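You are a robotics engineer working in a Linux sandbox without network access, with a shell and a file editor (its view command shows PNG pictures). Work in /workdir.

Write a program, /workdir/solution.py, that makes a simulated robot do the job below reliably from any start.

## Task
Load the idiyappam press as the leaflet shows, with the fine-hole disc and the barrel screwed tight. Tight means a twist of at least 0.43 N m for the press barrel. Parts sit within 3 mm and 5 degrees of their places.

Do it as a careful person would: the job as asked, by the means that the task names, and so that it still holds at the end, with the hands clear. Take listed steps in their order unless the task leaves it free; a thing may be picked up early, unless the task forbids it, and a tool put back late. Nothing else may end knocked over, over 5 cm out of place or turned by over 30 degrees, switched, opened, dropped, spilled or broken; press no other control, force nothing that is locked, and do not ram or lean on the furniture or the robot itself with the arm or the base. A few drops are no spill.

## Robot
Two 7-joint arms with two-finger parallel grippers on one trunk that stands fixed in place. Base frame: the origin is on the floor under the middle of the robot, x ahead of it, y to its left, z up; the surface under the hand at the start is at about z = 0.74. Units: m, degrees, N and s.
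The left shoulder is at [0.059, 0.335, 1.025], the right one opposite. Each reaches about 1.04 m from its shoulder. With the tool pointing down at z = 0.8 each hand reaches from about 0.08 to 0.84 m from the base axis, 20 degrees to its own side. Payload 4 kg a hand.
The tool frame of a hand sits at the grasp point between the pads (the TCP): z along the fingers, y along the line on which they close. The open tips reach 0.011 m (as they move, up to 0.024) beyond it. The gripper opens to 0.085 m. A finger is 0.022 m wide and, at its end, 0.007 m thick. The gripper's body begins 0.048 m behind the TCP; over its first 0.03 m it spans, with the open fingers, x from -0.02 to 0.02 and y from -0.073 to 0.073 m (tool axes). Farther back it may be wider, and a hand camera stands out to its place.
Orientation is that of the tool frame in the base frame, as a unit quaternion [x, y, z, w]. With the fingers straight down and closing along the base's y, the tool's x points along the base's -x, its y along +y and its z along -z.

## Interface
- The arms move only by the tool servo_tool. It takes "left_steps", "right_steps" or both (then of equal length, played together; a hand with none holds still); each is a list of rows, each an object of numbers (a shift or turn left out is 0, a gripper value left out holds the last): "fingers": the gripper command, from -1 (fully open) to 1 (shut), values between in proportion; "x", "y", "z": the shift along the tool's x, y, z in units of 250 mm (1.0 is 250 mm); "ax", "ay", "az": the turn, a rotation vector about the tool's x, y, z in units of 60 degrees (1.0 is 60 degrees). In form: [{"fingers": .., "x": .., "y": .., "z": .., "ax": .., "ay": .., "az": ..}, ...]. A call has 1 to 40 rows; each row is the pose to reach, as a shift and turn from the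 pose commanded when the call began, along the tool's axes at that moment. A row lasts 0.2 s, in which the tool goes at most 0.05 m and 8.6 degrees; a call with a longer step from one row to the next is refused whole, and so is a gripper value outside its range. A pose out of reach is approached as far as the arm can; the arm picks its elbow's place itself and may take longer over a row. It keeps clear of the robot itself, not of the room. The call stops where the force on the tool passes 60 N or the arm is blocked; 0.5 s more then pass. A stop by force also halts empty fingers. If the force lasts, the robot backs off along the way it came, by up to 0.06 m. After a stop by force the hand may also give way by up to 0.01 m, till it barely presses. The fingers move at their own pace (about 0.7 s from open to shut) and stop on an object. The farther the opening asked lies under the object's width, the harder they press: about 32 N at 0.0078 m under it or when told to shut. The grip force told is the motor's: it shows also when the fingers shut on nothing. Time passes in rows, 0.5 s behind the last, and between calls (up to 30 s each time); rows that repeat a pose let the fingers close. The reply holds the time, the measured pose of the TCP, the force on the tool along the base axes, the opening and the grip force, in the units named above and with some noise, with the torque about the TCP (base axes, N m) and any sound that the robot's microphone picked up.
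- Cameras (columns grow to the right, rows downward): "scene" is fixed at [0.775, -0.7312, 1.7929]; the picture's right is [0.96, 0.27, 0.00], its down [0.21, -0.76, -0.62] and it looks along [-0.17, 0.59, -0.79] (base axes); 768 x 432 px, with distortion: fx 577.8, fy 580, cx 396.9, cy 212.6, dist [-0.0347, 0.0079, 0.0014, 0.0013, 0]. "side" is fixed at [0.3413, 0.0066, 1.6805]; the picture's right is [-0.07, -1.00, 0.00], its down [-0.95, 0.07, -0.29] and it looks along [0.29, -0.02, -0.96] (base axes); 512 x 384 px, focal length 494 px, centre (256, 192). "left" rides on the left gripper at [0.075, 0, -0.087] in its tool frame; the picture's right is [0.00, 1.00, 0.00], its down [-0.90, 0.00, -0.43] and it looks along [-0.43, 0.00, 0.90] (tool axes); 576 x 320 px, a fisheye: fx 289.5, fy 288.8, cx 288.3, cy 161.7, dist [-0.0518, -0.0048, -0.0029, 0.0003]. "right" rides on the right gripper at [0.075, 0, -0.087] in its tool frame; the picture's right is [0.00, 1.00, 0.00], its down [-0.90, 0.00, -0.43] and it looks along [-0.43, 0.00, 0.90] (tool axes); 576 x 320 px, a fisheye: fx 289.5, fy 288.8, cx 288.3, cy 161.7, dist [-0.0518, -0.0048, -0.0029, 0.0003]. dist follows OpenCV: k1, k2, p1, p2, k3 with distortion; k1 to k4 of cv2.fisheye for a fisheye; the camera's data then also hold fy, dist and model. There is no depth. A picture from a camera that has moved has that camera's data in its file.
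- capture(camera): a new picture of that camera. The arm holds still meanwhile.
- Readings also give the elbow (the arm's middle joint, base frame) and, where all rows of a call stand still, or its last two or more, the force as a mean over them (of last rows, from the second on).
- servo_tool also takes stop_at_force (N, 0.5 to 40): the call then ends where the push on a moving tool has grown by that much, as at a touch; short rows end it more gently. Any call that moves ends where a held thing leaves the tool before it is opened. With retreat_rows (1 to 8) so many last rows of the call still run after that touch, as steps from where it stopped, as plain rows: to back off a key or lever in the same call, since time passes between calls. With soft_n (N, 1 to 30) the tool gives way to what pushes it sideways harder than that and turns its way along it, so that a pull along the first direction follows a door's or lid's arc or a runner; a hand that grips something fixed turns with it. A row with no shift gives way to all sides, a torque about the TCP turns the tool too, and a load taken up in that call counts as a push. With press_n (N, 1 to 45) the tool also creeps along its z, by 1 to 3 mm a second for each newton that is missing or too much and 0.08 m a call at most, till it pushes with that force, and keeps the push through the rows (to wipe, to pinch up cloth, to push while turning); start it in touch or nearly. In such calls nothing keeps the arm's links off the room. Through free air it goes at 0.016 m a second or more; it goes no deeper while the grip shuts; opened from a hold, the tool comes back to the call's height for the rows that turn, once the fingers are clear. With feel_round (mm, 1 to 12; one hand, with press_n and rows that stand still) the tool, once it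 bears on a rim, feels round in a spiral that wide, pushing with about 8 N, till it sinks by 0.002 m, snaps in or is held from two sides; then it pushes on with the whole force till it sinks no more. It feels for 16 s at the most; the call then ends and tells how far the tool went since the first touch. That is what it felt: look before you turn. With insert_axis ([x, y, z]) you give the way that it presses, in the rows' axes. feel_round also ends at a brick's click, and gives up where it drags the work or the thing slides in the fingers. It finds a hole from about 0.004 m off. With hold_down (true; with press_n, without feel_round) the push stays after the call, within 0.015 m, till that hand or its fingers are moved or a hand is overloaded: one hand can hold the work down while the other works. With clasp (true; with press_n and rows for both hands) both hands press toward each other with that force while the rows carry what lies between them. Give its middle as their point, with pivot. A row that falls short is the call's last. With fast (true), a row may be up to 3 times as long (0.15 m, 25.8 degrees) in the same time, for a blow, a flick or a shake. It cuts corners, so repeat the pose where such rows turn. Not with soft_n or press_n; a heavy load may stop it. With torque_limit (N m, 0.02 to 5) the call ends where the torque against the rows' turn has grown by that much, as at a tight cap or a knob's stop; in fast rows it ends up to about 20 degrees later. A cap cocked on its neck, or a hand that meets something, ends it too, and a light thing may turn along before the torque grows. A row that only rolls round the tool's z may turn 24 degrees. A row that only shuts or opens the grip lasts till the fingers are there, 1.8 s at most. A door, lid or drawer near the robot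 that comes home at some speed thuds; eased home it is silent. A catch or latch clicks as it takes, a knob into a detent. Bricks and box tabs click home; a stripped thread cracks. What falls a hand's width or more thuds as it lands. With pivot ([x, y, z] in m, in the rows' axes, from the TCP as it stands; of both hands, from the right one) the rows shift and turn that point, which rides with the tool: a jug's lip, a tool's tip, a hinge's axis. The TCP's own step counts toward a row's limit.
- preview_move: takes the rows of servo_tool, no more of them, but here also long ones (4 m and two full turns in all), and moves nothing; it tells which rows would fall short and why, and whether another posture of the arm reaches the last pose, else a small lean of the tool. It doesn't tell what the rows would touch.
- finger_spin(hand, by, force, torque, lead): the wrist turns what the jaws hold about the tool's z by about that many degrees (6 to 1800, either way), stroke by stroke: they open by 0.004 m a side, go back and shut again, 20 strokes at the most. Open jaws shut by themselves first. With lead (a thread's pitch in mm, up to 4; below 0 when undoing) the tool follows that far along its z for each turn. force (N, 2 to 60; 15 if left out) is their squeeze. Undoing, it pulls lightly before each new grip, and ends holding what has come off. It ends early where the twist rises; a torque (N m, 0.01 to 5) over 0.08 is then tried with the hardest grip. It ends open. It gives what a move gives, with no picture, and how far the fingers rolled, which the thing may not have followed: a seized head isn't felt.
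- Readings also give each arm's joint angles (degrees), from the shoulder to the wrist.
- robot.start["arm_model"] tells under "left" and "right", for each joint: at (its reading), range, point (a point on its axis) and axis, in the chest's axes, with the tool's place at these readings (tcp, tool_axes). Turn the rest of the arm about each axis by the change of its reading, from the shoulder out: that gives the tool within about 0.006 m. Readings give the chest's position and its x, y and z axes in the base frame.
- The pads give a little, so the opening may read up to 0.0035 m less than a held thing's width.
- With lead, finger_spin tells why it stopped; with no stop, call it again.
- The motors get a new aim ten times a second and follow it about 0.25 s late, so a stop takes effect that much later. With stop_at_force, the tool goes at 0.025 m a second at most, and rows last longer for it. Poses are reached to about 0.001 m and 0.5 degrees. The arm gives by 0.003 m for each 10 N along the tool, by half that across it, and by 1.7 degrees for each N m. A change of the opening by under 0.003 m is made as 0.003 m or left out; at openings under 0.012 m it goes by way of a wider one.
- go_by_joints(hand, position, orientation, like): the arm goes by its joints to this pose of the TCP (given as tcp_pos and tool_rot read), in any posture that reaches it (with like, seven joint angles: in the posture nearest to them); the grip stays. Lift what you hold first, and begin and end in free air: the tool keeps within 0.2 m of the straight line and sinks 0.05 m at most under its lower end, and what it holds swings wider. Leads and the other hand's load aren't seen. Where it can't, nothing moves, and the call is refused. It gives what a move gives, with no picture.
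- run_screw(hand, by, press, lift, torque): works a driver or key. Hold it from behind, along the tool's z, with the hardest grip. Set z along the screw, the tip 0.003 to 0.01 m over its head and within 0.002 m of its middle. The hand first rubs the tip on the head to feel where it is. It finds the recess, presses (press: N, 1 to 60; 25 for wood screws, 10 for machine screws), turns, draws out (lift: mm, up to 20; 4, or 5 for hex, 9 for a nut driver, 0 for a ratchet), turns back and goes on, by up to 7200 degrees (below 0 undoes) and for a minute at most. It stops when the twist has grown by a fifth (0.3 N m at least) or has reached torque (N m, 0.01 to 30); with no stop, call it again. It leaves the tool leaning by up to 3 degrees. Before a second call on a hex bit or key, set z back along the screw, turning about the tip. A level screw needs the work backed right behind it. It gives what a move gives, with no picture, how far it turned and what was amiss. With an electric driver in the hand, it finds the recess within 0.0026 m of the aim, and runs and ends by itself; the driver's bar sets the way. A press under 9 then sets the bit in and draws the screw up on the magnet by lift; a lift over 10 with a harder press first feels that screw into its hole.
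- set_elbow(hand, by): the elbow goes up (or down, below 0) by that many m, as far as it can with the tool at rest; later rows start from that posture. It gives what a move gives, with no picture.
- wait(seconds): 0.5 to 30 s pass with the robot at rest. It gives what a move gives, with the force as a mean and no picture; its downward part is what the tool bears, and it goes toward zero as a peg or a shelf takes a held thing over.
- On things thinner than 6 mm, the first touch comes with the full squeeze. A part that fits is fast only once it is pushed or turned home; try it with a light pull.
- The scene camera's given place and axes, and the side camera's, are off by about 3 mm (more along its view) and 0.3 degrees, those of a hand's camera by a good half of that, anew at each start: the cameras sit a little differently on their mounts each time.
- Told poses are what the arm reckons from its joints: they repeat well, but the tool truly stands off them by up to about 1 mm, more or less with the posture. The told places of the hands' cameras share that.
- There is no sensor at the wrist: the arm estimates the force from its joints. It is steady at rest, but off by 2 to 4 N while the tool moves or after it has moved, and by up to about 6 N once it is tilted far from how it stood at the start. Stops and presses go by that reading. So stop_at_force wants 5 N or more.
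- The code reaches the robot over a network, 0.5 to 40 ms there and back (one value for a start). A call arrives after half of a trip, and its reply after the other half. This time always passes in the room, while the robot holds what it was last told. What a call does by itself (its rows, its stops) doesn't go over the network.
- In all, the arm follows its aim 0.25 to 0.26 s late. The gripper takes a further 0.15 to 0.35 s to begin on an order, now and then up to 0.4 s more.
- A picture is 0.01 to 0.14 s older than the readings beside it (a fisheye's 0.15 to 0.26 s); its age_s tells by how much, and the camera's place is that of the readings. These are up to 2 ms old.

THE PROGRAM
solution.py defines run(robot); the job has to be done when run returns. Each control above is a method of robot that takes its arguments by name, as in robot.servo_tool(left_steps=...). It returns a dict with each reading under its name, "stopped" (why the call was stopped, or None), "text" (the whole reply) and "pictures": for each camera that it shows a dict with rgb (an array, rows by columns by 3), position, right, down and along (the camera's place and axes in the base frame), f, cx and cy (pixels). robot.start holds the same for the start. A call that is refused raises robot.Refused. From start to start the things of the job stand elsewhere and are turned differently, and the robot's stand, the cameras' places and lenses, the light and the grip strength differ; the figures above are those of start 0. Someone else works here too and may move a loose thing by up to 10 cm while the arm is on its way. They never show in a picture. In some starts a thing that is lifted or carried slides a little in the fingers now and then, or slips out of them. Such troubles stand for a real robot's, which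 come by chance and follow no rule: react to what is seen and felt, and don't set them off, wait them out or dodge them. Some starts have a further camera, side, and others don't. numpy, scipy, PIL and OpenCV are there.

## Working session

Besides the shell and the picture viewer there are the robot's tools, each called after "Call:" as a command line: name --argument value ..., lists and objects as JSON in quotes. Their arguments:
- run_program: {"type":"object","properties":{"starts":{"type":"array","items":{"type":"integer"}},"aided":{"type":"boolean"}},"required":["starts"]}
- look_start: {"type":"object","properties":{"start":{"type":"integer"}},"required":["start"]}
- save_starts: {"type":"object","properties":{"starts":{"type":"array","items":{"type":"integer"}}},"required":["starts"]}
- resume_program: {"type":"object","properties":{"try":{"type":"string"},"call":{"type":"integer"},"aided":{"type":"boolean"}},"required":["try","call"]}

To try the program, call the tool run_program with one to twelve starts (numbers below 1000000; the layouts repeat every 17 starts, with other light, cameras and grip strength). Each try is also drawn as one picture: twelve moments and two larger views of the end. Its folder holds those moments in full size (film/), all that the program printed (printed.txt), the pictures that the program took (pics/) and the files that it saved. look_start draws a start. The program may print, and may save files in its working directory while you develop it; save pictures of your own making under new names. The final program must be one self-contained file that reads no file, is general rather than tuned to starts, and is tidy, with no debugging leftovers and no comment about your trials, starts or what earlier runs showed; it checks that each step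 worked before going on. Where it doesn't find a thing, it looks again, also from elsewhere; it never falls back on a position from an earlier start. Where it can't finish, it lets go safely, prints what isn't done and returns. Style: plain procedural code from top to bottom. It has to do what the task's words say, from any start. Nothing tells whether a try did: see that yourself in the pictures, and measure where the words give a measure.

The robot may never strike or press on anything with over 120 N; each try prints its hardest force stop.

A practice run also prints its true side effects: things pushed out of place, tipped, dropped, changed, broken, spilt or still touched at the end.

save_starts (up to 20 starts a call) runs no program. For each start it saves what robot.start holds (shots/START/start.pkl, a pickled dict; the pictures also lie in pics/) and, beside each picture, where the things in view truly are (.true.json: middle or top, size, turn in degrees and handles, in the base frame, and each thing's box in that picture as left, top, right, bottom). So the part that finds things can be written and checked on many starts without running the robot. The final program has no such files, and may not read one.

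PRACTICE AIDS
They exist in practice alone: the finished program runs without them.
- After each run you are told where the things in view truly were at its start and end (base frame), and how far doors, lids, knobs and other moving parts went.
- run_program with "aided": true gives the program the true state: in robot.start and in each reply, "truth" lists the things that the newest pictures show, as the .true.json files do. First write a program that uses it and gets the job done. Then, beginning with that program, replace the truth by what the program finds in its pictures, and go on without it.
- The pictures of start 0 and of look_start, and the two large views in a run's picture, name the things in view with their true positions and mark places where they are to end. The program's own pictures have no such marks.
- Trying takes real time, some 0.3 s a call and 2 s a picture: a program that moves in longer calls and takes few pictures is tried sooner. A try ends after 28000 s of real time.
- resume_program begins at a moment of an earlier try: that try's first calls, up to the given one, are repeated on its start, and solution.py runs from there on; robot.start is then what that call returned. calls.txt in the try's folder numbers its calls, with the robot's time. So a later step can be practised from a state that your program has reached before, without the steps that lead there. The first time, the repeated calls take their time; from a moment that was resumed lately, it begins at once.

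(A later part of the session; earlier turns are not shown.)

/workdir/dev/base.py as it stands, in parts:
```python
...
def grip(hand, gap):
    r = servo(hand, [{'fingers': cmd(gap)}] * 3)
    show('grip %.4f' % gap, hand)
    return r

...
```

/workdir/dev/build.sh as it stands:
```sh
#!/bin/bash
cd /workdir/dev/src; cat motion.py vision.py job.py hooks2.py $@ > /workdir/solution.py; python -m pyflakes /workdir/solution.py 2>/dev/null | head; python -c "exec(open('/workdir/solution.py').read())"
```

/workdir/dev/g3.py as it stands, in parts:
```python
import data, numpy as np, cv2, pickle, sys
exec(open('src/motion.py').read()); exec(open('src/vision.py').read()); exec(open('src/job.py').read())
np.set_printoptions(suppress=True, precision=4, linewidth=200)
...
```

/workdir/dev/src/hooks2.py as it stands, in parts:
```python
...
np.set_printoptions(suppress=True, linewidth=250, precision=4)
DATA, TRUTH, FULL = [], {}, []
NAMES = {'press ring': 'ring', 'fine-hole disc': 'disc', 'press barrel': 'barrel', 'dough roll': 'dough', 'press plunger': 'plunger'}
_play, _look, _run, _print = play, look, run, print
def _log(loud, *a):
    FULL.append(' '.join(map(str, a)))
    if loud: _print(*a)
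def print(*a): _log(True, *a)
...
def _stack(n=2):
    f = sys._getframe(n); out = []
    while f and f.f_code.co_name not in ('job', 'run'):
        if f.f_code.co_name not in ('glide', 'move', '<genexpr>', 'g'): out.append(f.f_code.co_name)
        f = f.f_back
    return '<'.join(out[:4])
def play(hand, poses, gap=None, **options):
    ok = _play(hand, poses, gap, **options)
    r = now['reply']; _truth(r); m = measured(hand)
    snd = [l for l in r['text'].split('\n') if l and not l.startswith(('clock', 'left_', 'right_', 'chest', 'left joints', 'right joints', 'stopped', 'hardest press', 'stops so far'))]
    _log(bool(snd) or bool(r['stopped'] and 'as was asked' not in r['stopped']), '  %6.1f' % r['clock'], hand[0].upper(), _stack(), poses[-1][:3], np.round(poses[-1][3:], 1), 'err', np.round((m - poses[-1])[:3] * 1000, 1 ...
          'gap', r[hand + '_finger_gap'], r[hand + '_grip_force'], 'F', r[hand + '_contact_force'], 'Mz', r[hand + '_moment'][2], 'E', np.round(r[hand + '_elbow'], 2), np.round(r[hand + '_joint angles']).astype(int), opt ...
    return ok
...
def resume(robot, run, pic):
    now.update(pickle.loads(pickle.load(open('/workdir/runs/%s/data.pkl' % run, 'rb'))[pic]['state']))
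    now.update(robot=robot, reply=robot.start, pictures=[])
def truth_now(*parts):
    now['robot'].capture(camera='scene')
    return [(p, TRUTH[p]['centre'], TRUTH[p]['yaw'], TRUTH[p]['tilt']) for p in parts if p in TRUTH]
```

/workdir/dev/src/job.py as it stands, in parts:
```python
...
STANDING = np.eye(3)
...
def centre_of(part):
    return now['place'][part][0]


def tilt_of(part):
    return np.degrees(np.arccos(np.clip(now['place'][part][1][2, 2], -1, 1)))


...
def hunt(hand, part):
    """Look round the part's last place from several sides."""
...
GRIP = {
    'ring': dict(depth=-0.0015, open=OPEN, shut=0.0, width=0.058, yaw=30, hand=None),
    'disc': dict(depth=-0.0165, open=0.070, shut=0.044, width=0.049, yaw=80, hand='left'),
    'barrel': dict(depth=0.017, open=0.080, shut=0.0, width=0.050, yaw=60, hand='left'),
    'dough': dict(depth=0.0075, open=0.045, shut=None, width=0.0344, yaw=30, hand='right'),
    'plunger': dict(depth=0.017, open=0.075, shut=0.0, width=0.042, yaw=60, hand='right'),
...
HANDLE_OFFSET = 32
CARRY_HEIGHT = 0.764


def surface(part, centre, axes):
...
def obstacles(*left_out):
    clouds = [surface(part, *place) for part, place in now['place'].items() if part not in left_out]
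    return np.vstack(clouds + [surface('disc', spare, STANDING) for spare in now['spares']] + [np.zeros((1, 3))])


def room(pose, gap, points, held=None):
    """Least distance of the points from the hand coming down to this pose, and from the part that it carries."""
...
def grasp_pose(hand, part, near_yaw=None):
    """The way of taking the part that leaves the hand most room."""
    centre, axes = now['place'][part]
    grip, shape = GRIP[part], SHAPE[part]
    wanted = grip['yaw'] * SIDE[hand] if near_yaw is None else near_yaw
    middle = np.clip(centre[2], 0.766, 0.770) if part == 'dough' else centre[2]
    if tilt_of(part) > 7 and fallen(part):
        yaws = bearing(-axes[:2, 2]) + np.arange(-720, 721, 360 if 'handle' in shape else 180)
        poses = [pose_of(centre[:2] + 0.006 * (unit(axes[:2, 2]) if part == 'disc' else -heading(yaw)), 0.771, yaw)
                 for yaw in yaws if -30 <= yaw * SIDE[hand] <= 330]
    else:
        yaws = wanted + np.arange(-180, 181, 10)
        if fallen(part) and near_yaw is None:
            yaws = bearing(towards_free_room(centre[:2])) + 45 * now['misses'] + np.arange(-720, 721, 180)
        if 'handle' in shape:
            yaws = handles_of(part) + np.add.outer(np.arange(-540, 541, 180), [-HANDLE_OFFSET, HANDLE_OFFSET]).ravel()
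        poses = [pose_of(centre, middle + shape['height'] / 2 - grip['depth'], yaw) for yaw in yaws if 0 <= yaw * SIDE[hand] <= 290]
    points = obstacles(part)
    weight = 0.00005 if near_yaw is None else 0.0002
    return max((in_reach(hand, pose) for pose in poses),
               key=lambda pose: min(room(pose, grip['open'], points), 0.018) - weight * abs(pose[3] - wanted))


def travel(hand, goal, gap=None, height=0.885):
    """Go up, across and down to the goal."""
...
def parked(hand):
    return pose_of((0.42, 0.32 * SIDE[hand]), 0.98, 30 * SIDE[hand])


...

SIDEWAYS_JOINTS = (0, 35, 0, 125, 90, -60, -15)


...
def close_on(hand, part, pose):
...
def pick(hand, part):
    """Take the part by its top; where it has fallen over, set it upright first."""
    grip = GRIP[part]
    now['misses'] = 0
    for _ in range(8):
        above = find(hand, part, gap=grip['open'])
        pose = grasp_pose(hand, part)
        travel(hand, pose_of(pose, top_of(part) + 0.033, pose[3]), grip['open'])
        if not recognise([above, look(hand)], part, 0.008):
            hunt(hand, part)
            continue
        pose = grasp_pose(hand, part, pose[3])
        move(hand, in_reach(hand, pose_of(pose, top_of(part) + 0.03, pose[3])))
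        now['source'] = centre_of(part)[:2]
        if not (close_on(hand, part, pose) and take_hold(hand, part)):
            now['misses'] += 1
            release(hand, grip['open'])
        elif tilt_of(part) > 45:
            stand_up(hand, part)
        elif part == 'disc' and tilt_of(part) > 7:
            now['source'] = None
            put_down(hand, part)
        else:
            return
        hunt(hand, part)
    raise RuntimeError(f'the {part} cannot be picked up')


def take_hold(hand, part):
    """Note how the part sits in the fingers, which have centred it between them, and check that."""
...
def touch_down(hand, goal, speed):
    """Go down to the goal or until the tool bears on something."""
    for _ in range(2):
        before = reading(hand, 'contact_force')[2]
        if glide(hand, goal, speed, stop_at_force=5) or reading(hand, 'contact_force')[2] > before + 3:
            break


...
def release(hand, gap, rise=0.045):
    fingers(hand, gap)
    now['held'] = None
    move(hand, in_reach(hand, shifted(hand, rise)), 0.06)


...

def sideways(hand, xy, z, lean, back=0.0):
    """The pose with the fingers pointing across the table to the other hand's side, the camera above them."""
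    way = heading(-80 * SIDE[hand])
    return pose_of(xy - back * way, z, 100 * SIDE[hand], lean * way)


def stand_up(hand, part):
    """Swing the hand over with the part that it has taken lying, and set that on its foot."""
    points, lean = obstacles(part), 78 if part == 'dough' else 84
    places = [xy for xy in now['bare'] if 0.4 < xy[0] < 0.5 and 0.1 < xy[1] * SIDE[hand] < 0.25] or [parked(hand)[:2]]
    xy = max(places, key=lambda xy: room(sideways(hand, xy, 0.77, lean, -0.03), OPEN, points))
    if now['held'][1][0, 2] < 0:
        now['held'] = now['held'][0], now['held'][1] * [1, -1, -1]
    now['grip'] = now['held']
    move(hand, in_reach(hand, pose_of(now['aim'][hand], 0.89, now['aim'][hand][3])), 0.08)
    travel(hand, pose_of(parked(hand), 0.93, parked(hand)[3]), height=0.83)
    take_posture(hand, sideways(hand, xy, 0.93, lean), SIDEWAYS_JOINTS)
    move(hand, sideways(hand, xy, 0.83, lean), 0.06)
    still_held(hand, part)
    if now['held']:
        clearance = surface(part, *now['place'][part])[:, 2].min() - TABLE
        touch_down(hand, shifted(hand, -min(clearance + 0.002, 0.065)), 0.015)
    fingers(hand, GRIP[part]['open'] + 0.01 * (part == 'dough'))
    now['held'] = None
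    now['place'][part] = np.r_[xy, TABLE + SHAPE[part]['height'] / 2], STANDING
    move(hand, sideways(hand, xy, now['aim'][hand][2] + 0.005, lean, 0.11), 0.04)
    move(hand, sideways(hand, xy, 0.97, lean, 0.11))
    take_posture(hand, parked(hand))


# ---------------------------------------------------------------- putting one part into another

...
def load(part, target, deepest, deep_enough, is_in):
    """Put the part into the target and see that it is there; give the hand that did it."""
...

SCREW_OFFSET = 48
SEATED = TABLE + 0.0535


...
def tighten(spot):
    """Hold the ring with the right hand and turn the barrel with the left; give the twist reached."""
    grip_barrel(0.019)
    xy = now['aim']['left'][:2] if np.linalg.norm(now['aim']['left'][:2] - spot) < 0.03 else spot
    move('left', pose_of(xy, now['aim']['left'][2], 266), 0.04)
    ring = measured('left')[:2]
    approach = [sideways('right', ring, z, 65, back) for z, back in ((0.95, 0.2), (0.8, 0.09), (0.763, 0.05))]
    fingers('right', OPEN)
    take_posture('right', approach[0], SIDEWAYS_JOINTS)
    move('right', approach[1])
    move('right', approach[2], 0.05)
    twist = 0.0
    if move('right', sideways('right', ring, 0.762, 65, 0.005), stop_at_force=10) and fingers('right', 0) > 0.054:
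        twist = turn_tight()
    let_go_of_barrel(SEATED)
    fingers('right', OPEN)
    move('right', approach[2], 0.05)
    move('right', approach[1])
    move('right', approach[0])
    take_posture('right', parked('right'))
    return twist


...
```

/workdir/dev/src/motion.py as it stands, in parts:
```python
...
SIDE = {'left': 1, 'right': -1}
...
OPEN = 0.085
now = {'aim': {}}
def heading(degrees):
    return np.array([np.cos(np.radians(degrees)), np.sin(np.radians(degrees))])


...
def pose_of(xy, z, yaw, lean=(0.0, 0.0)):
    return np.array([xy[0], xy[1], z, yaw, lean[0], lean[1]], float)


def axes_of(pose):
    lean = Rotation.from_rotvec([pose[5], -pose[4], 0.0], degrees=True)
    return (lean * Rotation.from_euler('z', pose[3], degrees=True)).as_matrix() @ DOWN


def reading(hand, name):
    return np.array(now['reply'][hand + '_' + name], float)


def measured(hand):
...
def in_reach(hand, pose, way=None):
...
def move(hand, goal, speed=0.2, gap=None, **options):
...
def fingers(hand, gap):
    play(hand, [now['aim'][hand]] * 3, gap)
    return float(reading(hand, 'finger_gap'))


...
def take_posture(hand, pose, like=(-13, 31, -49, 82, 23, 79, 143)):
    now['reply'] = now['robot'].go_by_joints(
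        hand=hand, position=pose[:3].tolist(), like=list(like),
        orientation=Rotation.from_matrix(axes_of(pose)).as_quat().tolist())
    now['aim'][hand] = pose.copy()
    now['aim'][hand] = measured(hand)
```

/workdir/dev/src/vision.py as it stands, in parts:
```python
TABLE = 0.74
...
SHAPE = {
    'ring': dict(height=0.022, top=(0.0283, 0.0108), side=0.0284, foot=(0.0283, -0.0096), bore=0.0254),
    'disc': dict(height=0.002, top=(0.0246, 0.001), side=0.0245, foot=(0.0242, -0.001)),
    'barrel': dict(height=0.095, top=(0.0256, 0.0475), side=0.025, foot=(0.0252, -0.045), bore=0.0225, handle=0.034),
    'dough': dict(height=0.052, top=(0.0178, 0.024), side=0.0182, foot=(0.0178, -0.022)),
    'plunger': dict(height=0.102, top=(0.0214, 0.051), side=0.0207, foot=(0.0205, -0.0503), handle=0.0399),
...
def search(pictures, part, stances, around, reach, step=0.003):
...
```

```bash
cd /workdir/dev && cat kin.py | head -60; grep -h "stand_up<pick" ../runs/041_start111/full.txt | cut -c1-220 | head -12; grep -h "tighten" ../runs/039_start101/full.txt | grep " R " | cut -c1-220 | head -8
```

```text
import pickle, numpy as np
exec(open('/workdir/dev/src/motion.py').read())
from scipy.optimize import least_squares
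np.set_printoptions(suppress=True, precision=3, linewidth=200)
S=pickle.load(open('/workdir/shots/0/start.pkl','rb'))
def fk(hand,q):
    m=S['arm_model'][hand]; R=np.eye(3); t=np.zeros(3); pts=[]
    for i in range(7):
        p=np.array(m['point'][i]); pts.append(R@p+t+[0,0,1.025])
        r=Rotation.from_rotvec(np.array(m['axis'][i])*(q[i]-m['at'][i]),degrees=True).as_matrix()
        t=t+R@(p-r@p); R=R@r
    return R@m['tcp']+t+[0,0,1.025], R@np.array(m['tool_axes']).T, np.array(pts)
def solutions(hand,pose,n=150,seed=0):
    m=S['arm_model'][hand]; lo,hi=np.array(m['range']).T; rng=np.random.default_rng(seed); out=[]
    def res(q):
        p,R,_=fk(hand,q); return np.r_[(p-pose[:3])*100, Rotation.from_matrix(R@axes_of(pose).T).as_rotvec()*20]
    for _ in range(n):
        s=least_squares(res,rng.uniform(lo,hi),bounds=(lo,hi),max_nfev=60)
        if s.cost<1e-3: out.append((s.x,fk(hand,s.x)[2][3]))
    return out
if __name__=='__main__':
    way=heading(80)
    for pose in (pose_of((0.45,-0.01),0.762,-100,65*way), pose_of((0.43,-0.15),0.9,-100,45*way)):
        print(pose)
        for q,e in sorted(solutions('right',pose,120),key=lambda s:(s[0][5]>0,s[1][1])):
            if q[1]>0 and e[2]>0.95: print(q.round(),e)
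   210.6 R stand_up<pick<experiment [ 0.4887 -0.1365  0.89  ] [-119.4    0.     0. ] err [-0.6  0.5 -0.5] [ 0.1 -0.1  0.1] gap 0.0357 0.2 F [0.1, 0.4, -0.4] Mz 0.07 E [ 0.21 -0.11  1.35] [ 56  39  52  97 -34  62  67]   
   211.5 R travel<stand_up<pick<experiment [ 0.4887 -0.1365  0.905 ] [-119.4    0.     0. ] err [-0.3  0.1 -0.4] [ 0.1 -0.1  0.1] gap 0.0357 0.7 F [-0.5, 1.9, 2.0] Mz 0.09 E [ 0.21 -0.12  1.36] [ 57  38  53  95 -33  64  
   213.3 R travel<stand_up<pick<experiment [ 0.4887 -0.1365  0.905 ] [-30.   0.   0.] err [-0.   0.6 -0.8] [ 0.1 -0.2 -0.2] gap 0.0357 0.4 F [0.3, 0.9, 0.1] Mz 0.16 E [ 0.28 -0.29  1.38] [ 12  32 -18  93  11  57 116]   
   215.1 R travel<stand_up<pick<experiment [ 0.42 -0.32  0.93] [-30.   0.   0.] err [-0.3  0.2 -0.4] [-0.  -0.1 -0.2] gap 0.0357 0.8 F [-0.5, 2.3, 1.5] Mz 0.03 E [ 0.17 -0.36  1.43] [-14  16 -19 112   7  53 141]   
   226.0 R stand_up<pick<experiment [ 0.41 -0.24  0.83] [-100.    13.5   76.8] err [-0.7  0.7  0. ] [ 0.2 -0.  -0.1] gap 0.0357 0.5 F [1.4, -1.3, 0.9] Mz 0.47 E [ 0.38 -0.53  1.21] [-30  64   6 119 112 -82   5]   
PIC 38 call 170 still_held<still_held<stand_up<pick
   230.4 R touch_down<stand_up<pick<experiment [ 0.41   -0.24    0.7766] [-100.    13.5   76.8] err [-0.5  0.4  0.1] [ 0.2 -0.  -0.1] gap 0.0357 1.8 F [1.0, -1.2, 3.2] Mz 0.23 E [ 0.4  -0.54  1.15] [-30  72   6 115 111 -
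   231.9 R fingers<stand_up<pick<experiment [ 0.41   -0.24    0.7766] [-100.    13.5   76.8] err [-0.5  0.4 -0.3] [-0.  -0.2  0.1] gap 0.0555 0.1 F [1.7, 0.8, 2.4] Mz 0.34 E [ 0.4  -0.54  1.15] [-30  72   6 115 111 -81  
   235.4 R stand_up<pick<experiment [ 0.3909 -0.3483  0.7816] [-100.    13.5   76.8] err [-0.8  0.6 -0.3] [-0.  -0.2  0.1] gap 0.0555 0.2 F [1.3, -0.2, 0.6] Mz 0.27 E [ 0.36 -0.59  1.15] [-40  72  13 105 123 -90   3]   
   237.1 R stand_up<pick<experiment [ 0.3909 -0.3483  0.97  ] [-100.    13.5   76.8] err [-0.9  0.2  0.4] [-0.1  0.   0. ] gap 0.0555 0.1 F [3.5, 0.2, 1.8] Mz 0.66 E [ 0.29 -0.52  1.32] [ -38   45   15  112  127 -101  -1
   369.5 L stand_up<pick<experiment [0.6931 0.2434 0.89  ] [-20.9   0.    0. ] err [0.3 0.1 0.4] [ 0.3 -0.1  0.1] gap 0.0486 20.1 F [0.4, 1.2, -6.8] Mz -0.08 E [0.42 0.39 1.24] [ -8  60 -46  50  39  82 174]   
   370.4 L travel<stand_up<pick<experiment [0.6931 0.2434 0.905 ] [-20.9   0.    0. ] err [ 0.1 -0.5  0.1] [ 0.3 -0.2  0. ] gap 0.0486 19.4 F [-0.4, 2.3, -4.8] Mz -0.06 E [0.41 0.38 1.25] [ -7  59 -46  49  39  84 175]   
   310.6 R fingers<tighten<tighten<screw_barrel [ 0.42 -0.32  0.98] [-30.   0.   0.] err [ 0.4 -0.6  0.1] [0.3 0.4 0. ] gap 0.0853 0.1 F [-0.7, 0.7, -0.7] Mz 0.17 E [ 0.14 -0.34  1.44] [ -4  11  -6 107   1  62 148]   
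   321.5 R tighten<tighten<screw_barrel [ 0.4386 -0.0923  0.8   ] [-100.    11.3   64. ] err [-0.9  0.8  0.5] [ 0.1 -0.3  0. ] gap 0.0853 0.0 F [-0.3, 2.3, -0.6] Mz 0.12 E [ 0.42 -0.38  1.24] [ -8  59  -1 126  85 -64   5
   323.4 R tighten<tighten<screw_barrel [ 0.4455 -0.0529  0.763 ] [-100.    11.3   64. ] err [-0.6  0.6  0.6] [ 0.1 -0.3  0. ] gap 0.0853 0.1 F [-0.2, 0.5, 1.1] Mz 0.11 E [ 0.44 -0.36  1.2 ] [ -3  65  -4 123  77 -63   9]
   325.9 R tighten<tighten<screw_barrel [ 0.4533 -0.0086  0.762 ] [-100.    11.3   64. ] err [-0.6  1.   0.6] [ 0.2 -0.2  0. ] gap 0.0853 0.0 F [0.3, 1.3, 0.5] Mz 0.03 E [ 0.44 -0.32  1.2 ] [  2  65  -7 121  71 -61   8] 
   327.8 R fingers<tighten<tighten<screw_barrel [ 0.4533 -0.0086  0.762 ] [-100.    11.3   64. ] err [-0.   0.3  1.1] [-0.   0.1  0. ] gap 0.0588 43.3 F [2.8, 0.7, 0.5] Mz 0.11 E [ 0.44 -0.32  1.2 ] [  2  65  -7 121  71 
   344.8 R fingers<tighten<tighten<screw_barrel [ 0.4533 -0.0086  0.762 ] [-100.    11.3   64. ] err [-1.   0.9  1.1] [ 0.1 -0.2 -0. ] gap 0.0848 0.1 F [1.2, 2.0, -0.5] Mz -0.05 E [ 0.44 -0.32  1.2 ] [  2  65  -7 121  71
   346.5 R tighten<tighten<screw_barrel [ 0.4455 -0.0529  0.763 ] [-100.    11.3   64. ] err [-0.3  0.8  0.4] [-0.   0.1  0. ] gap 0.0848 0.1 F [0.5, 1.9, 0.2] Mz -0.02 E [ 0.44 -0.36  1.2 ] [ -3  65  -4 123  77 -62  10]
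   347.6 R tighten<tighten<screw_barrel [ 0.4386 -0.0923  0.8   ] [-100.    11.3   64. ] err [-0.1  0.1  0.1] [-0.   0.1  0. ] gap 0.0848 0.0 F [-0.7, 1.8, -0.3] Mz -0.17 E [ 0.41 -0.38  1.24] [ -8  59  -1 126  85 -64   
```

```bash
cd /workdir/dev && python - <<'EOF'
j = open('src/job.py').read()
old = j[j.index("def stand_up(hand, part):"):j.index("# ---------------------------------------------------------------- putting one part into another")]
new = '''def stand_up(hand, part):
    """Swing the hand over with the part that it has taken lying, and set that on its foot."""
    points, lean = obstacles(part), 78 if part == 'dough' else 84
    places = [xy for xy in now['bare'] if 0.4 < xy[0] < 0.5 and 0.1 < xy[1] * SIDE[hand] < 0.25] or [parked(hand)[:2]]
    xy = max(places, key=lambda xy: room(sideways(hand, xy, 0.77, lean, -0.03), OPEN, points))
    move(hand, in_reach(hand, pose_of(now['aim'][hand], 0.93, now['aim'][hand][3])), 0.08)
    travel(hand, parked(hand))
    now['place'][part] = np.r_[xy, TABLE + SHAPE[part]['height'] / 2], STANDING
    try:
        take_posture(hand, turning_point(hand), SIDEWAYS_JOINTS)
    except now['robot'].Refused:
        touch_down(hand, pose_of(parked(hand), LOW_GRIP, parked(hand)[3]), 0.025)
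        return release(hand, GRIP[part]['open'])
    move(hand, sideways(hand, xy, 0.85, lean), 0.06)
    touch_down(hand, sideways(hand, xy, centre_of(part)[2] + 0.009, lean), 0.015)
    fingers(hand, GRIP[part]['open'] + 0.01 * (part == 'dough'))
    move(hand, sideways(hand, xy, now['aim'][hand][2] + 0.005, lean, 0.11), 0.04)
    move(hand, sideways(hand, xy, 0.93, 65, 0.11))
    move(hand, turning_point(hand))
    take_posture(hand, parked(hand))


'''
j = j.replace(old, new)
j = j.replace('''def stand_up(hand, part):''', '''def turning_point(hand):
    """Where the arm changes between holding the hand down and holding it sideways."""
    return sideways(hand, np.array([0.415, 0.2 * SIDE[hand]]), 0.95, 65)


def stand_up(hand, part):''')
j = j.replace("-heading(yaw)), 0.771, yaw)", "-heading(yaw)), LOW_GRIP, yaw)").replace("CARRY_HEIGHT = 0.764\n", "CARRY_HEIGHT = 0.764\nLOW_GRIP = 0.771\n")
old = j[j.index("        if not (close_on(hand, part, pose) and take_hold(hand, part)):"):j.index("        elif part == 'disc' and tilt_of(part) > 7:")]
new = '''        lying = tilt_of(part) > 45
        if not (close_on(hand, part, pose) and (lying or take_hold(hand, part))):
            now['misses'] += 1
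            release(hand, grip['open'])
        elif lying:
            stand_up(hand, part)
'''
j = j.replace(old, new)
open('src/job.py', 'w').write(j)
h = open('src/hooks2.py').read()
h = h.replace("""    _log(bool(snd) or bool(r['stopped'] and 'as was asked' not in r['stopped']), '  %6.1f' % r['clock'],""", """    if snd or (r['stopped'] and 'as was asked' not in r['stopped']):
        LOUD.append(1)
        if len(LOUD) < 7: _print('!%.0f' % r['clock'], hand[0], _stack(), (r['stopped'] or '')[:70], str(snd)[:90])
    _log(False, '  %6.1f' % r['clock'],""").replace("DATA, TRUTH, FULL = [], {}, []", "DATA, TRUTH, FULL, LOUD = [], {}, [], []")
open('src/hooks2.py', 'w').write(h)
EOF
cat > src/exp2.py <<'EOF'
def experiment(robot):
    resume(robot, '041_start111', PIC)
    hand, part = 'left', 'barrel'
    now['aim'][hand] = measured(hand); now['held'] = None
    stand_up(hand, part)
    print(truth_now(part))
    hunt(hand, part); print('seen', centre_of(part), round(tilt_of(part)))
EOF
grep -E "^PIC|call 256" ../runs/041_start111/full.txt | sed -n '56,66p'
```

```text
PIC 55 call 252 pick<experiment
PIC 56 call 256 still_held<still_held<take_hold<pick
 366.7 call 256 stand_up left barrel from pick<experiment
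PIC 57 call 266 still_held<still_held<shift_held<carry
PIC 58 call 270 still_held<still_held<shift_held<carry
PIC 59 call 274 still_held<still_held<shift_held<carry
PIC 60 call 287 view<find<pick<experiment
PIC 61 call 290 pick<experiment
PIC 62 call 294 still_held<still_held<take_hold<pick
PIC 63 call 296 still_held<still_held<shift_held<carry
PIC 64 call 298 still_held<still_held<shift_held<carry
```

```bash
cd /workdir/dev && echo "PIC = 56" >> src/exp2.py && ./build.sh exp2.py
```

```text
(no output)
```

Call:
resume_program --try "041_start111" --call 256 --aided true

```text
start 111: the program ran to its end; ended at 393 s after 17 calls; force stops 0; side effects: none; picture: runs/042_start111/film.png
truly, at the start (base frame, m): press ring middle [0.652, 0.045, 0.751], turned -77.0 degrees; fine-hole disc middle [0.608, 0.253, 0.757], turned -86.0 degrees; dough roll middle [0.612, -0.15, 0.77], turned -102.0 degrees; press plunger middle [0.702, -0.209, 0.795], turned -102.0 degrees; press barrel middle [0.712, 0.261, 0.791], turned -86.0 degrees; star disc middle [0.602, 0.323, 0.757], turned -86.0 degrees; slot disc middle [0.613, 0.183, 0.757], turned -86.0 degrees; blue tray middle [0.662, 0.257, 0.748], turned -86.0 degrees; green tray middle [0.658, -0.2, 0.745], turned -102.0 degrees
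truly, at the end (base frame, m): press ring middle [0.45, 0.0, 0.751], turned -74.0 degrees; fine-hole disc middle [0.611, 0.251, 0.757], turned -86.0 degrees; dough roll middle [0.411, -0.234, 0.766], turned 141.0 degrees; press plunger middle [0.702, -0.209, 0.795], turned -101.0 degrees; press barrel middle [0.424, 0.323, 0.765], turned -60.0 degrees; slot disc middle [0.612, 0.18, 0.757], turned -86.0 degrees; star disc middle [0.606, 0.321, 0.757], turned -86.0 degrees; blue tray middle [0.666, 0.254, 0.748], turned -86.0 degrees; green tray middle [0.658, -0.2, 0.745], turned -101.0 degrees
 366.7 call 0 stand_up left barrel from experiment
[('barrel', [0.424, 0.323, 0.765], -60.0, 90)]
 387.6 call 10 hunt left barrel from experiment
seen [0.424  0.3226 0.7617] 90
END 394 s, 16 calls, 2 pictures
```

```bash
cd /workdir/dev && cat > src/exp2.py <<'EOF'
def preview(hand, poses):
    start = now['aim'][hand]; back = axes_of(start).T; rows = []
    for pose in poses:
        turn = Rotation.from_matrix(back @ axes_of(pose)).as_rotvec(degrees=True)
        rows.append(dict(zip(('x', 'y', 'z', 'ax', 'ay', 'az'), np.r_[back @ (pose[:3] - start[:3]) / 0.25, turn / 60].tolist())))
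    return now['robot'].preview_move(**{hand + '_steps': rows})['text']
def experiment(robot):
    resume(robot, '041_start111', 56)
    hand, part = 'left', 'barrel'
    print(robot.start.get('arm_model', {}).get('left', {}).get('range'))
    now['aim'][hand] = measured(hand); now['held'] = None
    move(hand, in_reach(hand, pose_of(now['aim'][hand], 0.93, now['aim'][hand][3])), 0.08)
    travel(hand, parked(hand))
    start = now['aim'][hand].copy()
    for yaw in (20, 40, 60, 80, 100, 130, 180):
        for xy in ((0.43, 0.2), (0.45, 0.32)):
            a = pose_of(xy, 0.9, yaw); b = pose_of(xy, 0.8, yaw, -84 * heading(yaw))
            t = preview(hand, list(np.linspace(start, a, 6)[1:]) + list(np.linspace(a, b, 11)[1:]))
            print(yaw, xy, t[:170].replace('\n', ' '))
    for z in (0.95, 1.05):
        for lean in (65, 45, 25):
            try:
                take_posture(hand, sideways(hand, np.array([0.415, 0.2]), z, lean), SIDEWAYS_JOINTS)
                print('ok', z, lean, reading(hand, 'joint angles')); return
            except robot.Refused as e:
                print('refused', z, lean, e)
EOF
./build.sh exp2.py; python -c "
import pickle; print(pickle.load(open('/workdir/shots/0/start.pkl','rb'))['arm_model']['left']['range'])"
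```

```text
[[-175.0, 175.0], [-126.0, 126.0], [-175.0, 175.0], [2.0, 145.0], [-175.0, 175.0], [-117.0, 117.0], [-175.0, 175.0]]
```

Call:
resume_program --try "041_start111" --call 256 --aided true

```text
start 111: the program ran to its end; ended at 374 s after 24 calls; force stops 0; side effects: press barrel is still touched; picture: runs/043_start111/film.png
truly, at the start (base frame, m): press ring middle [0.652, 0.045, 0.751], turned -77.0 degrees; fine-hole disc middle [0.608, 0.253, 0.757], turned -86.0 degrees; dough roll middle [0.612, -0.15, 0.77], turned -102.0 degrees; press plunger middle [0.702, -0.209, 0.795], turned -102.0 degrees; press barrel middle [0.712, 0.261, 0.791], turned -86.0 degrees; star disc middle [0.602, 0.323, 0.757], turned -86.0 degrees; slot disc middle [0.613, 0.183, 0.757], turned -86.0 degrees; blue tray middle [0.662, 0.257, 0.748], turned -86.0 degrees; green tray middle [0.658, -0.2, 0.745], turned -102.0 degrees
truly, at the end (base frame, m): press ring middle [0.45, 0.0, 0.751], turned -74.0 degrees; fine-hole disc middle [0.611, 0.251, 0.757], turned -86.0 degrees; dough roll middle [0.411, -0.234, 0.766], turned 141.0 degrees; press plunger middle [0.702, -0.209, 0.795], turned -101.0 degrees; press barrel middle [0.423, 0.322, 0.967], turned -60.0 degrees; star disc middle [0.606, 0.321, 0.757], turned -86.0 degrees; slot disc middle [0.612, 0.18, 0.757], turned -86.0 degrees; blue tray middle [0.666, 0.254, 0.748], turned -86.0 degrees; green tray middle [0.658, -0.2, 0.745], turned -101.0 degrees
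[[-175.0, 175.0], [-126.0, 126.0], [-175.0, 175.0], [2.0, 145.0], [-175.0, 175.0], [-117.0, 117.0], [-175.0, 175.0]]
20 (0.43, 0.2) left hand would fall short: row 15 (row 15: joint 6 at its end (1 is at the shoulder); short by 0.008 m and 7.0 degrees; no clear posture reaches the last pose from here;
20 (0.45, 0.32) left hand would fall short: row 14, 15 (row 14: joint 6 at its end (1 is at the shoulder); short by 0.011 m and 10.0 degrees; no clear posture reaches the last pose from 
40 (0.43, 0.2) every row is in reach
40 (0.45, 0.32) left hand would fall short: row 15 (row 15: joint 6 at its end (1 is at the shoulder); short by 0.005 m and 5.0 degrees; no clear posture reaches the last pose from here;
60 (0.43, 0.2) every row is in reach
60 (0.45, 0.32) every row is in reach
80 (0.43, 0.2) every row is in reach
80 (0.45, 0.32) every row is in reach
100 (0.43, 0.2) every row is in reach
100 (0.45, 0.32) every row is in reach
130 (0.43, 0.2) left hand would fall short: row 11, 12, 13, 14, 15 (row 11: joint 4 at its end (1 is at the shoulder); short by 0.006 m and 5.0 degrees; another posture of the arm reache
130 (0.45, 0.32) every row is in reach
180 (0.43, 0.2) left hand would fall short: row 10, 11, 12, 13, 14, 15 (row 10: joint 4 at its end (1 is at the shoulder); short by 0.005 m and 4.0 degrees; another posture of the arm re
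180 (0.45, 0.32) left hand would fall short: row 10, 11, 12, 13, 14, 15 (row 10: joint 4 at its end (1 is at the shoulder); short by 0.011 m and 11.0 degrees; no clear posture reaches the
refused 0.95 65 it found no way there; nothing moved
refused 0.95 45 it found no way there; nothing moved
refused 0.95 25 it found no way there; nothing moved
refused 1.05 65 it found no way there; nothing moved
refused 1.05 45 it found no way there; nothing moved
refused 1.05 25 it found no way there; nothing moved
END 374 s, 18 calls, 0 pictures
```

```bash
cd /workdir/dev && cat > src/exp2.py <<'EOF'
def experiment(robot):
    resume(robot, '041_start111', 56)
    hand, part = 'left', 'barrel'
    now['aim'][hand] = measured(hand); now['held'] = None
    move(hand, in_reach(hand, pose_of(now['aim'][hand], 0.93, now['aim'][hand][3])), 0.08)
    for yaw, xy in ((100, (0.43, 0.2)), (80, (0.43, 0.2)), (60, (0.43, 0.2)), (80, (0.41, 0.12)), (80, (0.49, 0.24)), (80, (0.42, 0.32))):
        travel(hand, pose_of(xy, 0.93, yaw))
        print(yaw, xy, 'down', reading(hand, 'joint angles').round(), reading(hand, 'elbow').round(2))
        for z, lean, back in ((0.9, 45, 0), (0.85, 84, 0), (0.805, 84, 0), (0.81, 84, 0.11), (0.9, 45, 0.11), (0.93, 0, 0.11)):
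            ok = move(hand, pose_of(np.array(xy) + back * heading(yaw), z, yaw, -lean * heading(yaw)), 0.06)
            print('   ', z, lean, back, ok, reading(hand, 'joint angles').round(), reading(hand, 'elbow').round(2))
EOF
./build.sh exp2.py
```

```text
(no output)
```

Call:
resume_program --try "041_start111" --call 256 --aided true

```text
start 111: the program ran to its end; ended at 450 s after 46 calls; force stops 0; side effects: press barrel is still touched; picture: runs/044_start111/film.png
truly, at the start (base frame, m): press ring middle [0.652, 0.045, 0.751], turned -77.0 degrees; fine-hole disc middle [0.608, 0.253, 0.757], turned -86.0 degrees; dough roll middle [0.612, -0.15, 0.77], turned -102.0 degrees; press plunger middle [0.702, -0.209, 0.795], turned -102.0 degrees; press barrel middle [0.712, 0.261, 0.791], turned -86.0 degrees; star disc middle [0.602, 0.323, 0.757], turned -86.0 degrees; slot disc middle [0.613, 0.183, 0.757], turned -86.0 degrees; blue tray middle [0.662, 0.257, 0.748], turned -86.0 degrees; green tray middle [0.658, -0.2, 0.745], turned -102.0 degrees
truly, at the end (base frame, m): press ring middle [0.45, 0.0, 0.751], turned -74.0 degrees; fine-hole disc middle [0.611, 0.251, 0.757], turned -86.0 degrees; dough roll middle [0.411, -0.234, 0.766], turned 141.0 degrees; press plunger middle [0.702, -0.209, 0.795], turned -101.0 degrees; press barrel middle [0.421, 0.322, 0.843], turned -23.0 degrees; star disc middle [0.606, 0.321, 0.757], turned -86.0 degrees; slot disc middle [0.612, 0.18, 0.757], turned -86.0 degrees; blue tray middle [0.666, 0.254, 0.748], turned -86.0 degrees; green tray middle [0.658, -0.2, 0.745], turned -101.0 degrees
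0.38 0.58 1.12]
!394 l experiment stopped in row 7 (left hand): the arm was blocked (upper arm on someth ['the left upper arm leant on something, up to 71 N']
    0.81 84 0.11 False [-36.  76. -16.  90. -42.  84. 159.] [0.39 0.57 1.13]
    0.9 45 0.11 True [-30.  39.  -8. 100. -33.  72. 142.] [0.28 0.47 1.35]
    0.93 0 0.11 True [  5.  18.   3. 107.  -1.  54.  98.] [0.19 0.32 1.42]
60 (0.43, 0.2) down [ 15.  19.  -6. 107.   2.  54.  99.] [0.19 0.3  1.42]
    0.9 45 0 True [-16.  41. -14.  97. -28.  73. 139.] [0.32 0.41 1.34]
    0.85 84 0 True [-26.  73. -19.  81. -35.  94. 150.] [0.42 0.51 1.15]
    0.805 84 0 True [-25.  79. -19.  78. -34.  92. 152.] [0.43 0.51 1.11]
    0.81 84 0.11 True [-29.  84. -17.  56. -31. 110. 145.] [0.42 0.54 1.07]
    0.9 45 0.11 True [-23.  48. -13.  80. -22.  85. 141.] [0.34 0.46 1.31]
    0.93 0 0.11 True [  2.  23.  -4. 100.   2.  57. 114.] [0.22 0.33 1.41]
80 (0.41, 0.12) down [ 29.  21.  -3. 104.   1.  55.  68.] [0.19 0.26 1.42]
    0.9 45 0 True [-23.  36. -31. 115. -39.  46. 127.] [0.28 0.43 1.37]
    0.85 84 0 False [-37.  73. -35. 109. -45.  57. 156.] [0.37 0.58 1.15]
    0.805 84 0 True [-37.  80. -34. 104. -43.  57. 158.] [0.39 0.58 1.1 ]
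    0.81 84 0.11 False [-36.  79. -30. 102. -43.  63. 158.] [0.39 0.57 1.11]
    0.9 45 0.11 True [-31.  37. -22. 109. -33.  60. 134.] [0.27 0.46 1.36]
    0.93 0 0.11 True [  8.  18. -10. 108.   4.  54.  81.] [0.19 0.32 1.42]
80 (0.49, 0.24) down [ 6. 25. -7. 98.  4. 58. 85.] [0.24 0.32 1.41]
    0.9 45 0 True [-30.  43. -24.  96. -29.  64. 128.] [0.3  0.48 1.33]
    0.85 84 0 False [-40.  69. -29.  87. -36.  78. 142.] [0.36 0.59 1.18]
    0.805 84 0 False [-38.  70. -26.  86. -38.  79. 145.] [0.37 0.58 1.17]
    0.81 84 0.11 False [-37.  72. -21.  79. -38.  86. 146.] [0.38 0.57 1.16]
    0.9 45 0.11 True [-34.  46. -14.  84. -28.  78. 135.] [0.31 0.5  1.32]
    0.93 0 0.11 True [ -3.  26.  -0.  96.   0.  58. 102.] [0.24 0.34 1.4 ]
80 (0.42, 0.32) down [ -0.  15.  -2. 112.   1.  53.  98.] [0.17 0.34 1.43]
    0.9 45 0 True [-36.  37. -13. 104. -30.  70. 142.] [0.26 0.48 1.36]
    0.85 84 0 False [-42.  59. -12.  95. -36.  85. 154.] [0.32 0.57 1.24]
    0.805 84 0 False [-42.  62. -13.  94. -36.  86. 155.] [0.33 0.58 1.22]
    0.81 84 0.11 False [-42.  63. -13.  93. -36.  86. 156.] [0.33 0.58 1.22]
    0.9 45 0.11 False [-42.  63. -13.  93. -36.  86. 155.] [0.33 0.58 1.22]
    0.93 0 0.11 False [-42.  61. -13.  93. -35.  85. 155.] [0.33 0.58 1.23]
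END 450 s, 46 calls, 0 pictures
```

```bash
cd /workdir/dev && grep -h "leant" ../runs/0[34]*/full.txt | grep " L " | grep "left upper" | sed -E 's/.* E (\[[^]]*\]).*up to ([0-9]+).*/\1 \2/' | sort | uniq -c | sort -k4 | head -8; python - <<'EOF'
import glob, re
for f in sorted(glob.glob('../runs/03[59]_*/full.txt')):
    ys = [float(m.group(1).split()[1]) for l in open(f) if ' L ' in l[:12] for m in [re.search(r' E \[ ?([^]]*)\]', l)] if m]
    print(f[8:20], max(ys), end='; ')
EOF
cat > src/exp2.py <<'EOF'
def experiment(robot):
    resume(robot, '041_start111', 56)
    hand, part = 'left', 'barrel'
    now['aim'][hand] = measured(hand); now['held'] = None
    move(hand, in_reach(hand, pose_of(now['aim'][hand], 0.93, now['aim'][hand][3])), 0.08)
    for yaw, xy in ((50, (0.41, 0.16)), (50, (0.41, 0.22)), (50, (0.47, 0.16)), (50, (0.47, 0.22)), (58, (0.41, 0.16)), (58, (0.47, 0.22)), (42, (0.41, 0.16))):
        travel(hand, pose_of(xy, 0.93, yaw)); out = []
        for z, lean, back in ((0.9, 45, 0), (0.85, 80, 0), (0.805, 80, 0), (0.81, 80, 0.06), (0.9, 45, 0.06), (0.93, 0, 0.06)):
            ok = move(hand, pose_of(np.array(xy) + back * heading(yaw), z, yaw, -lean * heading(yaw)), 0.06)
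            out.append('%s %.2f/%.2f j6 %.0f' % ('' if ok else 'NO', *reading(hand, 'elbow')[1:], reading(hand, 'joint angles')[5]))
            if reading(hand, 'elbow')[1] > 0.55: break
        print(yaw, xy, *out[1:4])
EOF
./build.sh exp2.py
```

```text
      1 [0.44 0.5  0.98] 18
      1 [0.42 0.55 0.98] 63
      1 [0.42 0.54 1.04] 18
      1 [0.39 0.59 1.06] 26
      1 [0.39 0.57 1.11] 71
      1 [0.39 0.57 1.13] 71
      1 [0.37 0.58 1.15] 32
      1 [0.38 0.57 1.16] 69
035_start1/f 0.4; 035_start12/ 0.36; 035_start13/ 0.37; 035_start14/ 0.46; 035_start16/ 0.37; 035_start2/f 0.4; 035_start3/f 0.37; 035_start4/f 0.37; 035_start5/f 0.37; 035_start6/f 0.37; 035_start8/f 0.45; 035_start9/f 0.37; 039_start100 0.41; 039_start101 0.37; 039_start102 0.37; 039_start103 0.37; 039_start104 0.37; 039_start105 0.37; 
```

Call:
resume_program --try "041_start111" --call 256 --aided true

```text
start 111: the program ran to its end; ended at 467 s after 59 calls; force stops 0; side effects: press barrel is still touched; picture: runs/045_start111/film.png
truly, at the start (base frame, m): press ring middle [0.652, 0.045, 0.751], turned -77.0 degrees; fine-hole disc middle [0.608, 0.253, 0.757], turned -86.0 degrees; dough roll middle [0.612, -0.15, 0.77], turned -102.0 degrees; press plunger middle [0.702, -0.209, 0.795], turned -102.0 degrees; press barrel middle [0.712, 0.261, 0.791], turned -86.0 degrees; star disc middle [0.602, 0.323, 0.757], turned -86.0 degrees; slot disc middle [0.613, 0.183, 0.757], turned -86.0 degrees; blue tray middle [0.662, 0.257, 0.748], turned -86.0 degrees; green tray middle [0.658, -0.2, 0.745], turned -102.0 degrees
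truly, at the end (base frame, m): press ring middle [0.45, 0.0, 0.751], turned -74.0 degrees; fine-hole disc middle [0.611, 0.251, 0.757], turned -86.0 degrees; dough roll middle [0.411, -0.234, 0.766], turned 141.0 degrees; press plunger middle [0.702, -0.209, 0.795], turned -101.0 degrees; press barrel middle [0.466, 0.21, 0.916], turned -50.0 degrees; slot disc middle [0.612, 0.18, 0.757], turned -86.0 degrees; star disc middle [0.606, 0.321, 0.757], turned -86.0 degrees; blue tray middle [0.666, 0.254, 0.748], turned -86.0 degrees; green tray middle [0.658, -0.2, 0.745], turned -101.0 degrees
50 (0.41, 0.16)  0.43/1.17 j6 96  0.43/1.13 j6 95  0.46/1.11 j6 103
50 (0.41, 0.22)  0.47/1.17 j6 100  0.48/1.12 j6 97  0.51/1.10 j6 106
50 (0.47, 0.16)  0.46/1.12 j6 99  0.46/1.08 j6 98  0.47/1.06 j6 109
50 (0.47, 0.22)  0.49/1.12 j6 106  0.48/1.08 j6 105  0.49/1.05 j6 116
58 (0.41, 0.16)  0.49/1.17 j6 85  0.50/1.13 j6 83  0.51/1.12 j6 92
58 (0.47, 0.22)  0.50/1.14 j6 99  0.51/1.10 j6 97  0.52/1.08 j6 107
42 (0.41, 0.16)  0.44/1.14 j6 99  0.44/1.11 j6 97  0.45/1.08 j6 108
END 467 s, 59 calls, 0 pictures
```

```bash
cd /workdir/dev && python - <<'EOF'
j = open('src/job.py').read()
old = j[j.index("def sideways(hand, xy, z, lean, back=0.0):"):j.index("# ---------------------------------------------------------------- putting one part into another")]
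new = '''def sideways(xy, z, yaw, lean, back=0.0):
    """A pose with the fingers swung up toward the level, the camera above them."""
    return pose_of(xy + back * heading(yaw), z, yaw, -lean * heading(yaw))


def stand_up(hand, part):
    """Swing the hand over with the part that it has taken lying, and set that on its foot."""
    points, yaw = obstacles(part), SWING_YAW[hand]
    places = [np.array([x, y * SIDE[hand]]) for x in (0.41, 0.44) for y in (0.14, 0.17, 0.2, 0.22)]
    xy = max(places, key=lambda xy: min(room(sideways(xy, 0.78, yaw, 80, -0.03), OPEN, points), 0.04) - 0.1 * abs(xy[1]))
    now['place'][part] = np.r_[xy, TABLE + SHAPE[part]['height'] / 2], STANDING
    move(hand, in_reach(hand, pose_of(now['aim'][hand], 0.9, now['aim'][hand][3])), 0.08)
    travel(hand, pose_of(xy, 0.9, yaw))
    move(hand, sideways(xy, 0.88, yaw, 45))
    move(hand, sideways(xy, centre_of(part)[2] + 0.035, yaw, 80), 0.06)
    touch_down(hand, sideways(xy, centre_of(part)[2] + 0.009, yaw, 80), 0.015)
    fingers(hand, GRIP[part]['width'] + 0.025)
    for z, lean in ((now['aim'][hand][2] + 0.005, 80), (0.88, 45), (0.9, 0)):
        move(hand, sideways(xy, z, yaw, lean, 0.06), 0.05)


'''
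j = j.replace(old, new)
j = j.replace("SIDEWAYS_JOINTS = (0, 35, 0, 125, 90, -60, -15)\n", "SWING_YAW = {'left': 50, 'right': -80}\n")
j = j.replace("SCREW_OFFSET = 48\n", "SCREW_OFFSET = 48\nSIDEWAYS_JOINTS = (0, 35, 0, 125, 90, -60, -15)\n")
j = j.replace("sideways('right', ring, z, 65, back)", "sideways(ring, z, -100, 65, back)").replace("sideways('right', ring, 0.762, 65, 0.005)", "sideways(ring, 0.762, -100, 65, 0.005)")
j = j.replace("-heading(yaw)), LOW_GRIP, yaw)", "-heading(yaw)), 0.771, yaw)").replace("LOW_GRIP = 0.771\n", "")
open('src/job.py', 'w').write(j)
EOF
grep -n "sideways" src/job.py; sed -i "s/^PARTS = .*/PARTS = ['dough', 'barrel', 'plunger']/" src/exp.py; ./build.sh exp.py
```

```text
516:def sideways(xy, z, yaw, lean, back=0.0):
525:    xy = max(places, key=lambda xy: min(room(sideways(xy, 0.78, yaw, 80, -0.03), OPEN, points), 0.04) - 0.1 * abs(xy[1]))
529:    move(hand, sideways(xy, 0.88, yaw, 45))
530:    move(hand, sideways(xy, centre_of(part)[2] + 0.035, yaw, 80), 0.06)
531:    touch_down(hand, sideways(xy, centre_of(part)[2] + 0.009, yaw, 80), 0.015)
534:        move(hand, sideways(xy, z, yaw, lean, 0.06), 0.05)
692:    approach = [sideways(ring, z, -100, 65, back) for z, back in ((0.95, 0.2), (0.8, 0.09), (0.763, 0.05))]
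698:    if move('right', sideways(ring, 0.762, -100, 65, 0.005), stop_at_force=10) and fingers('right', 0) > 0.054:
```

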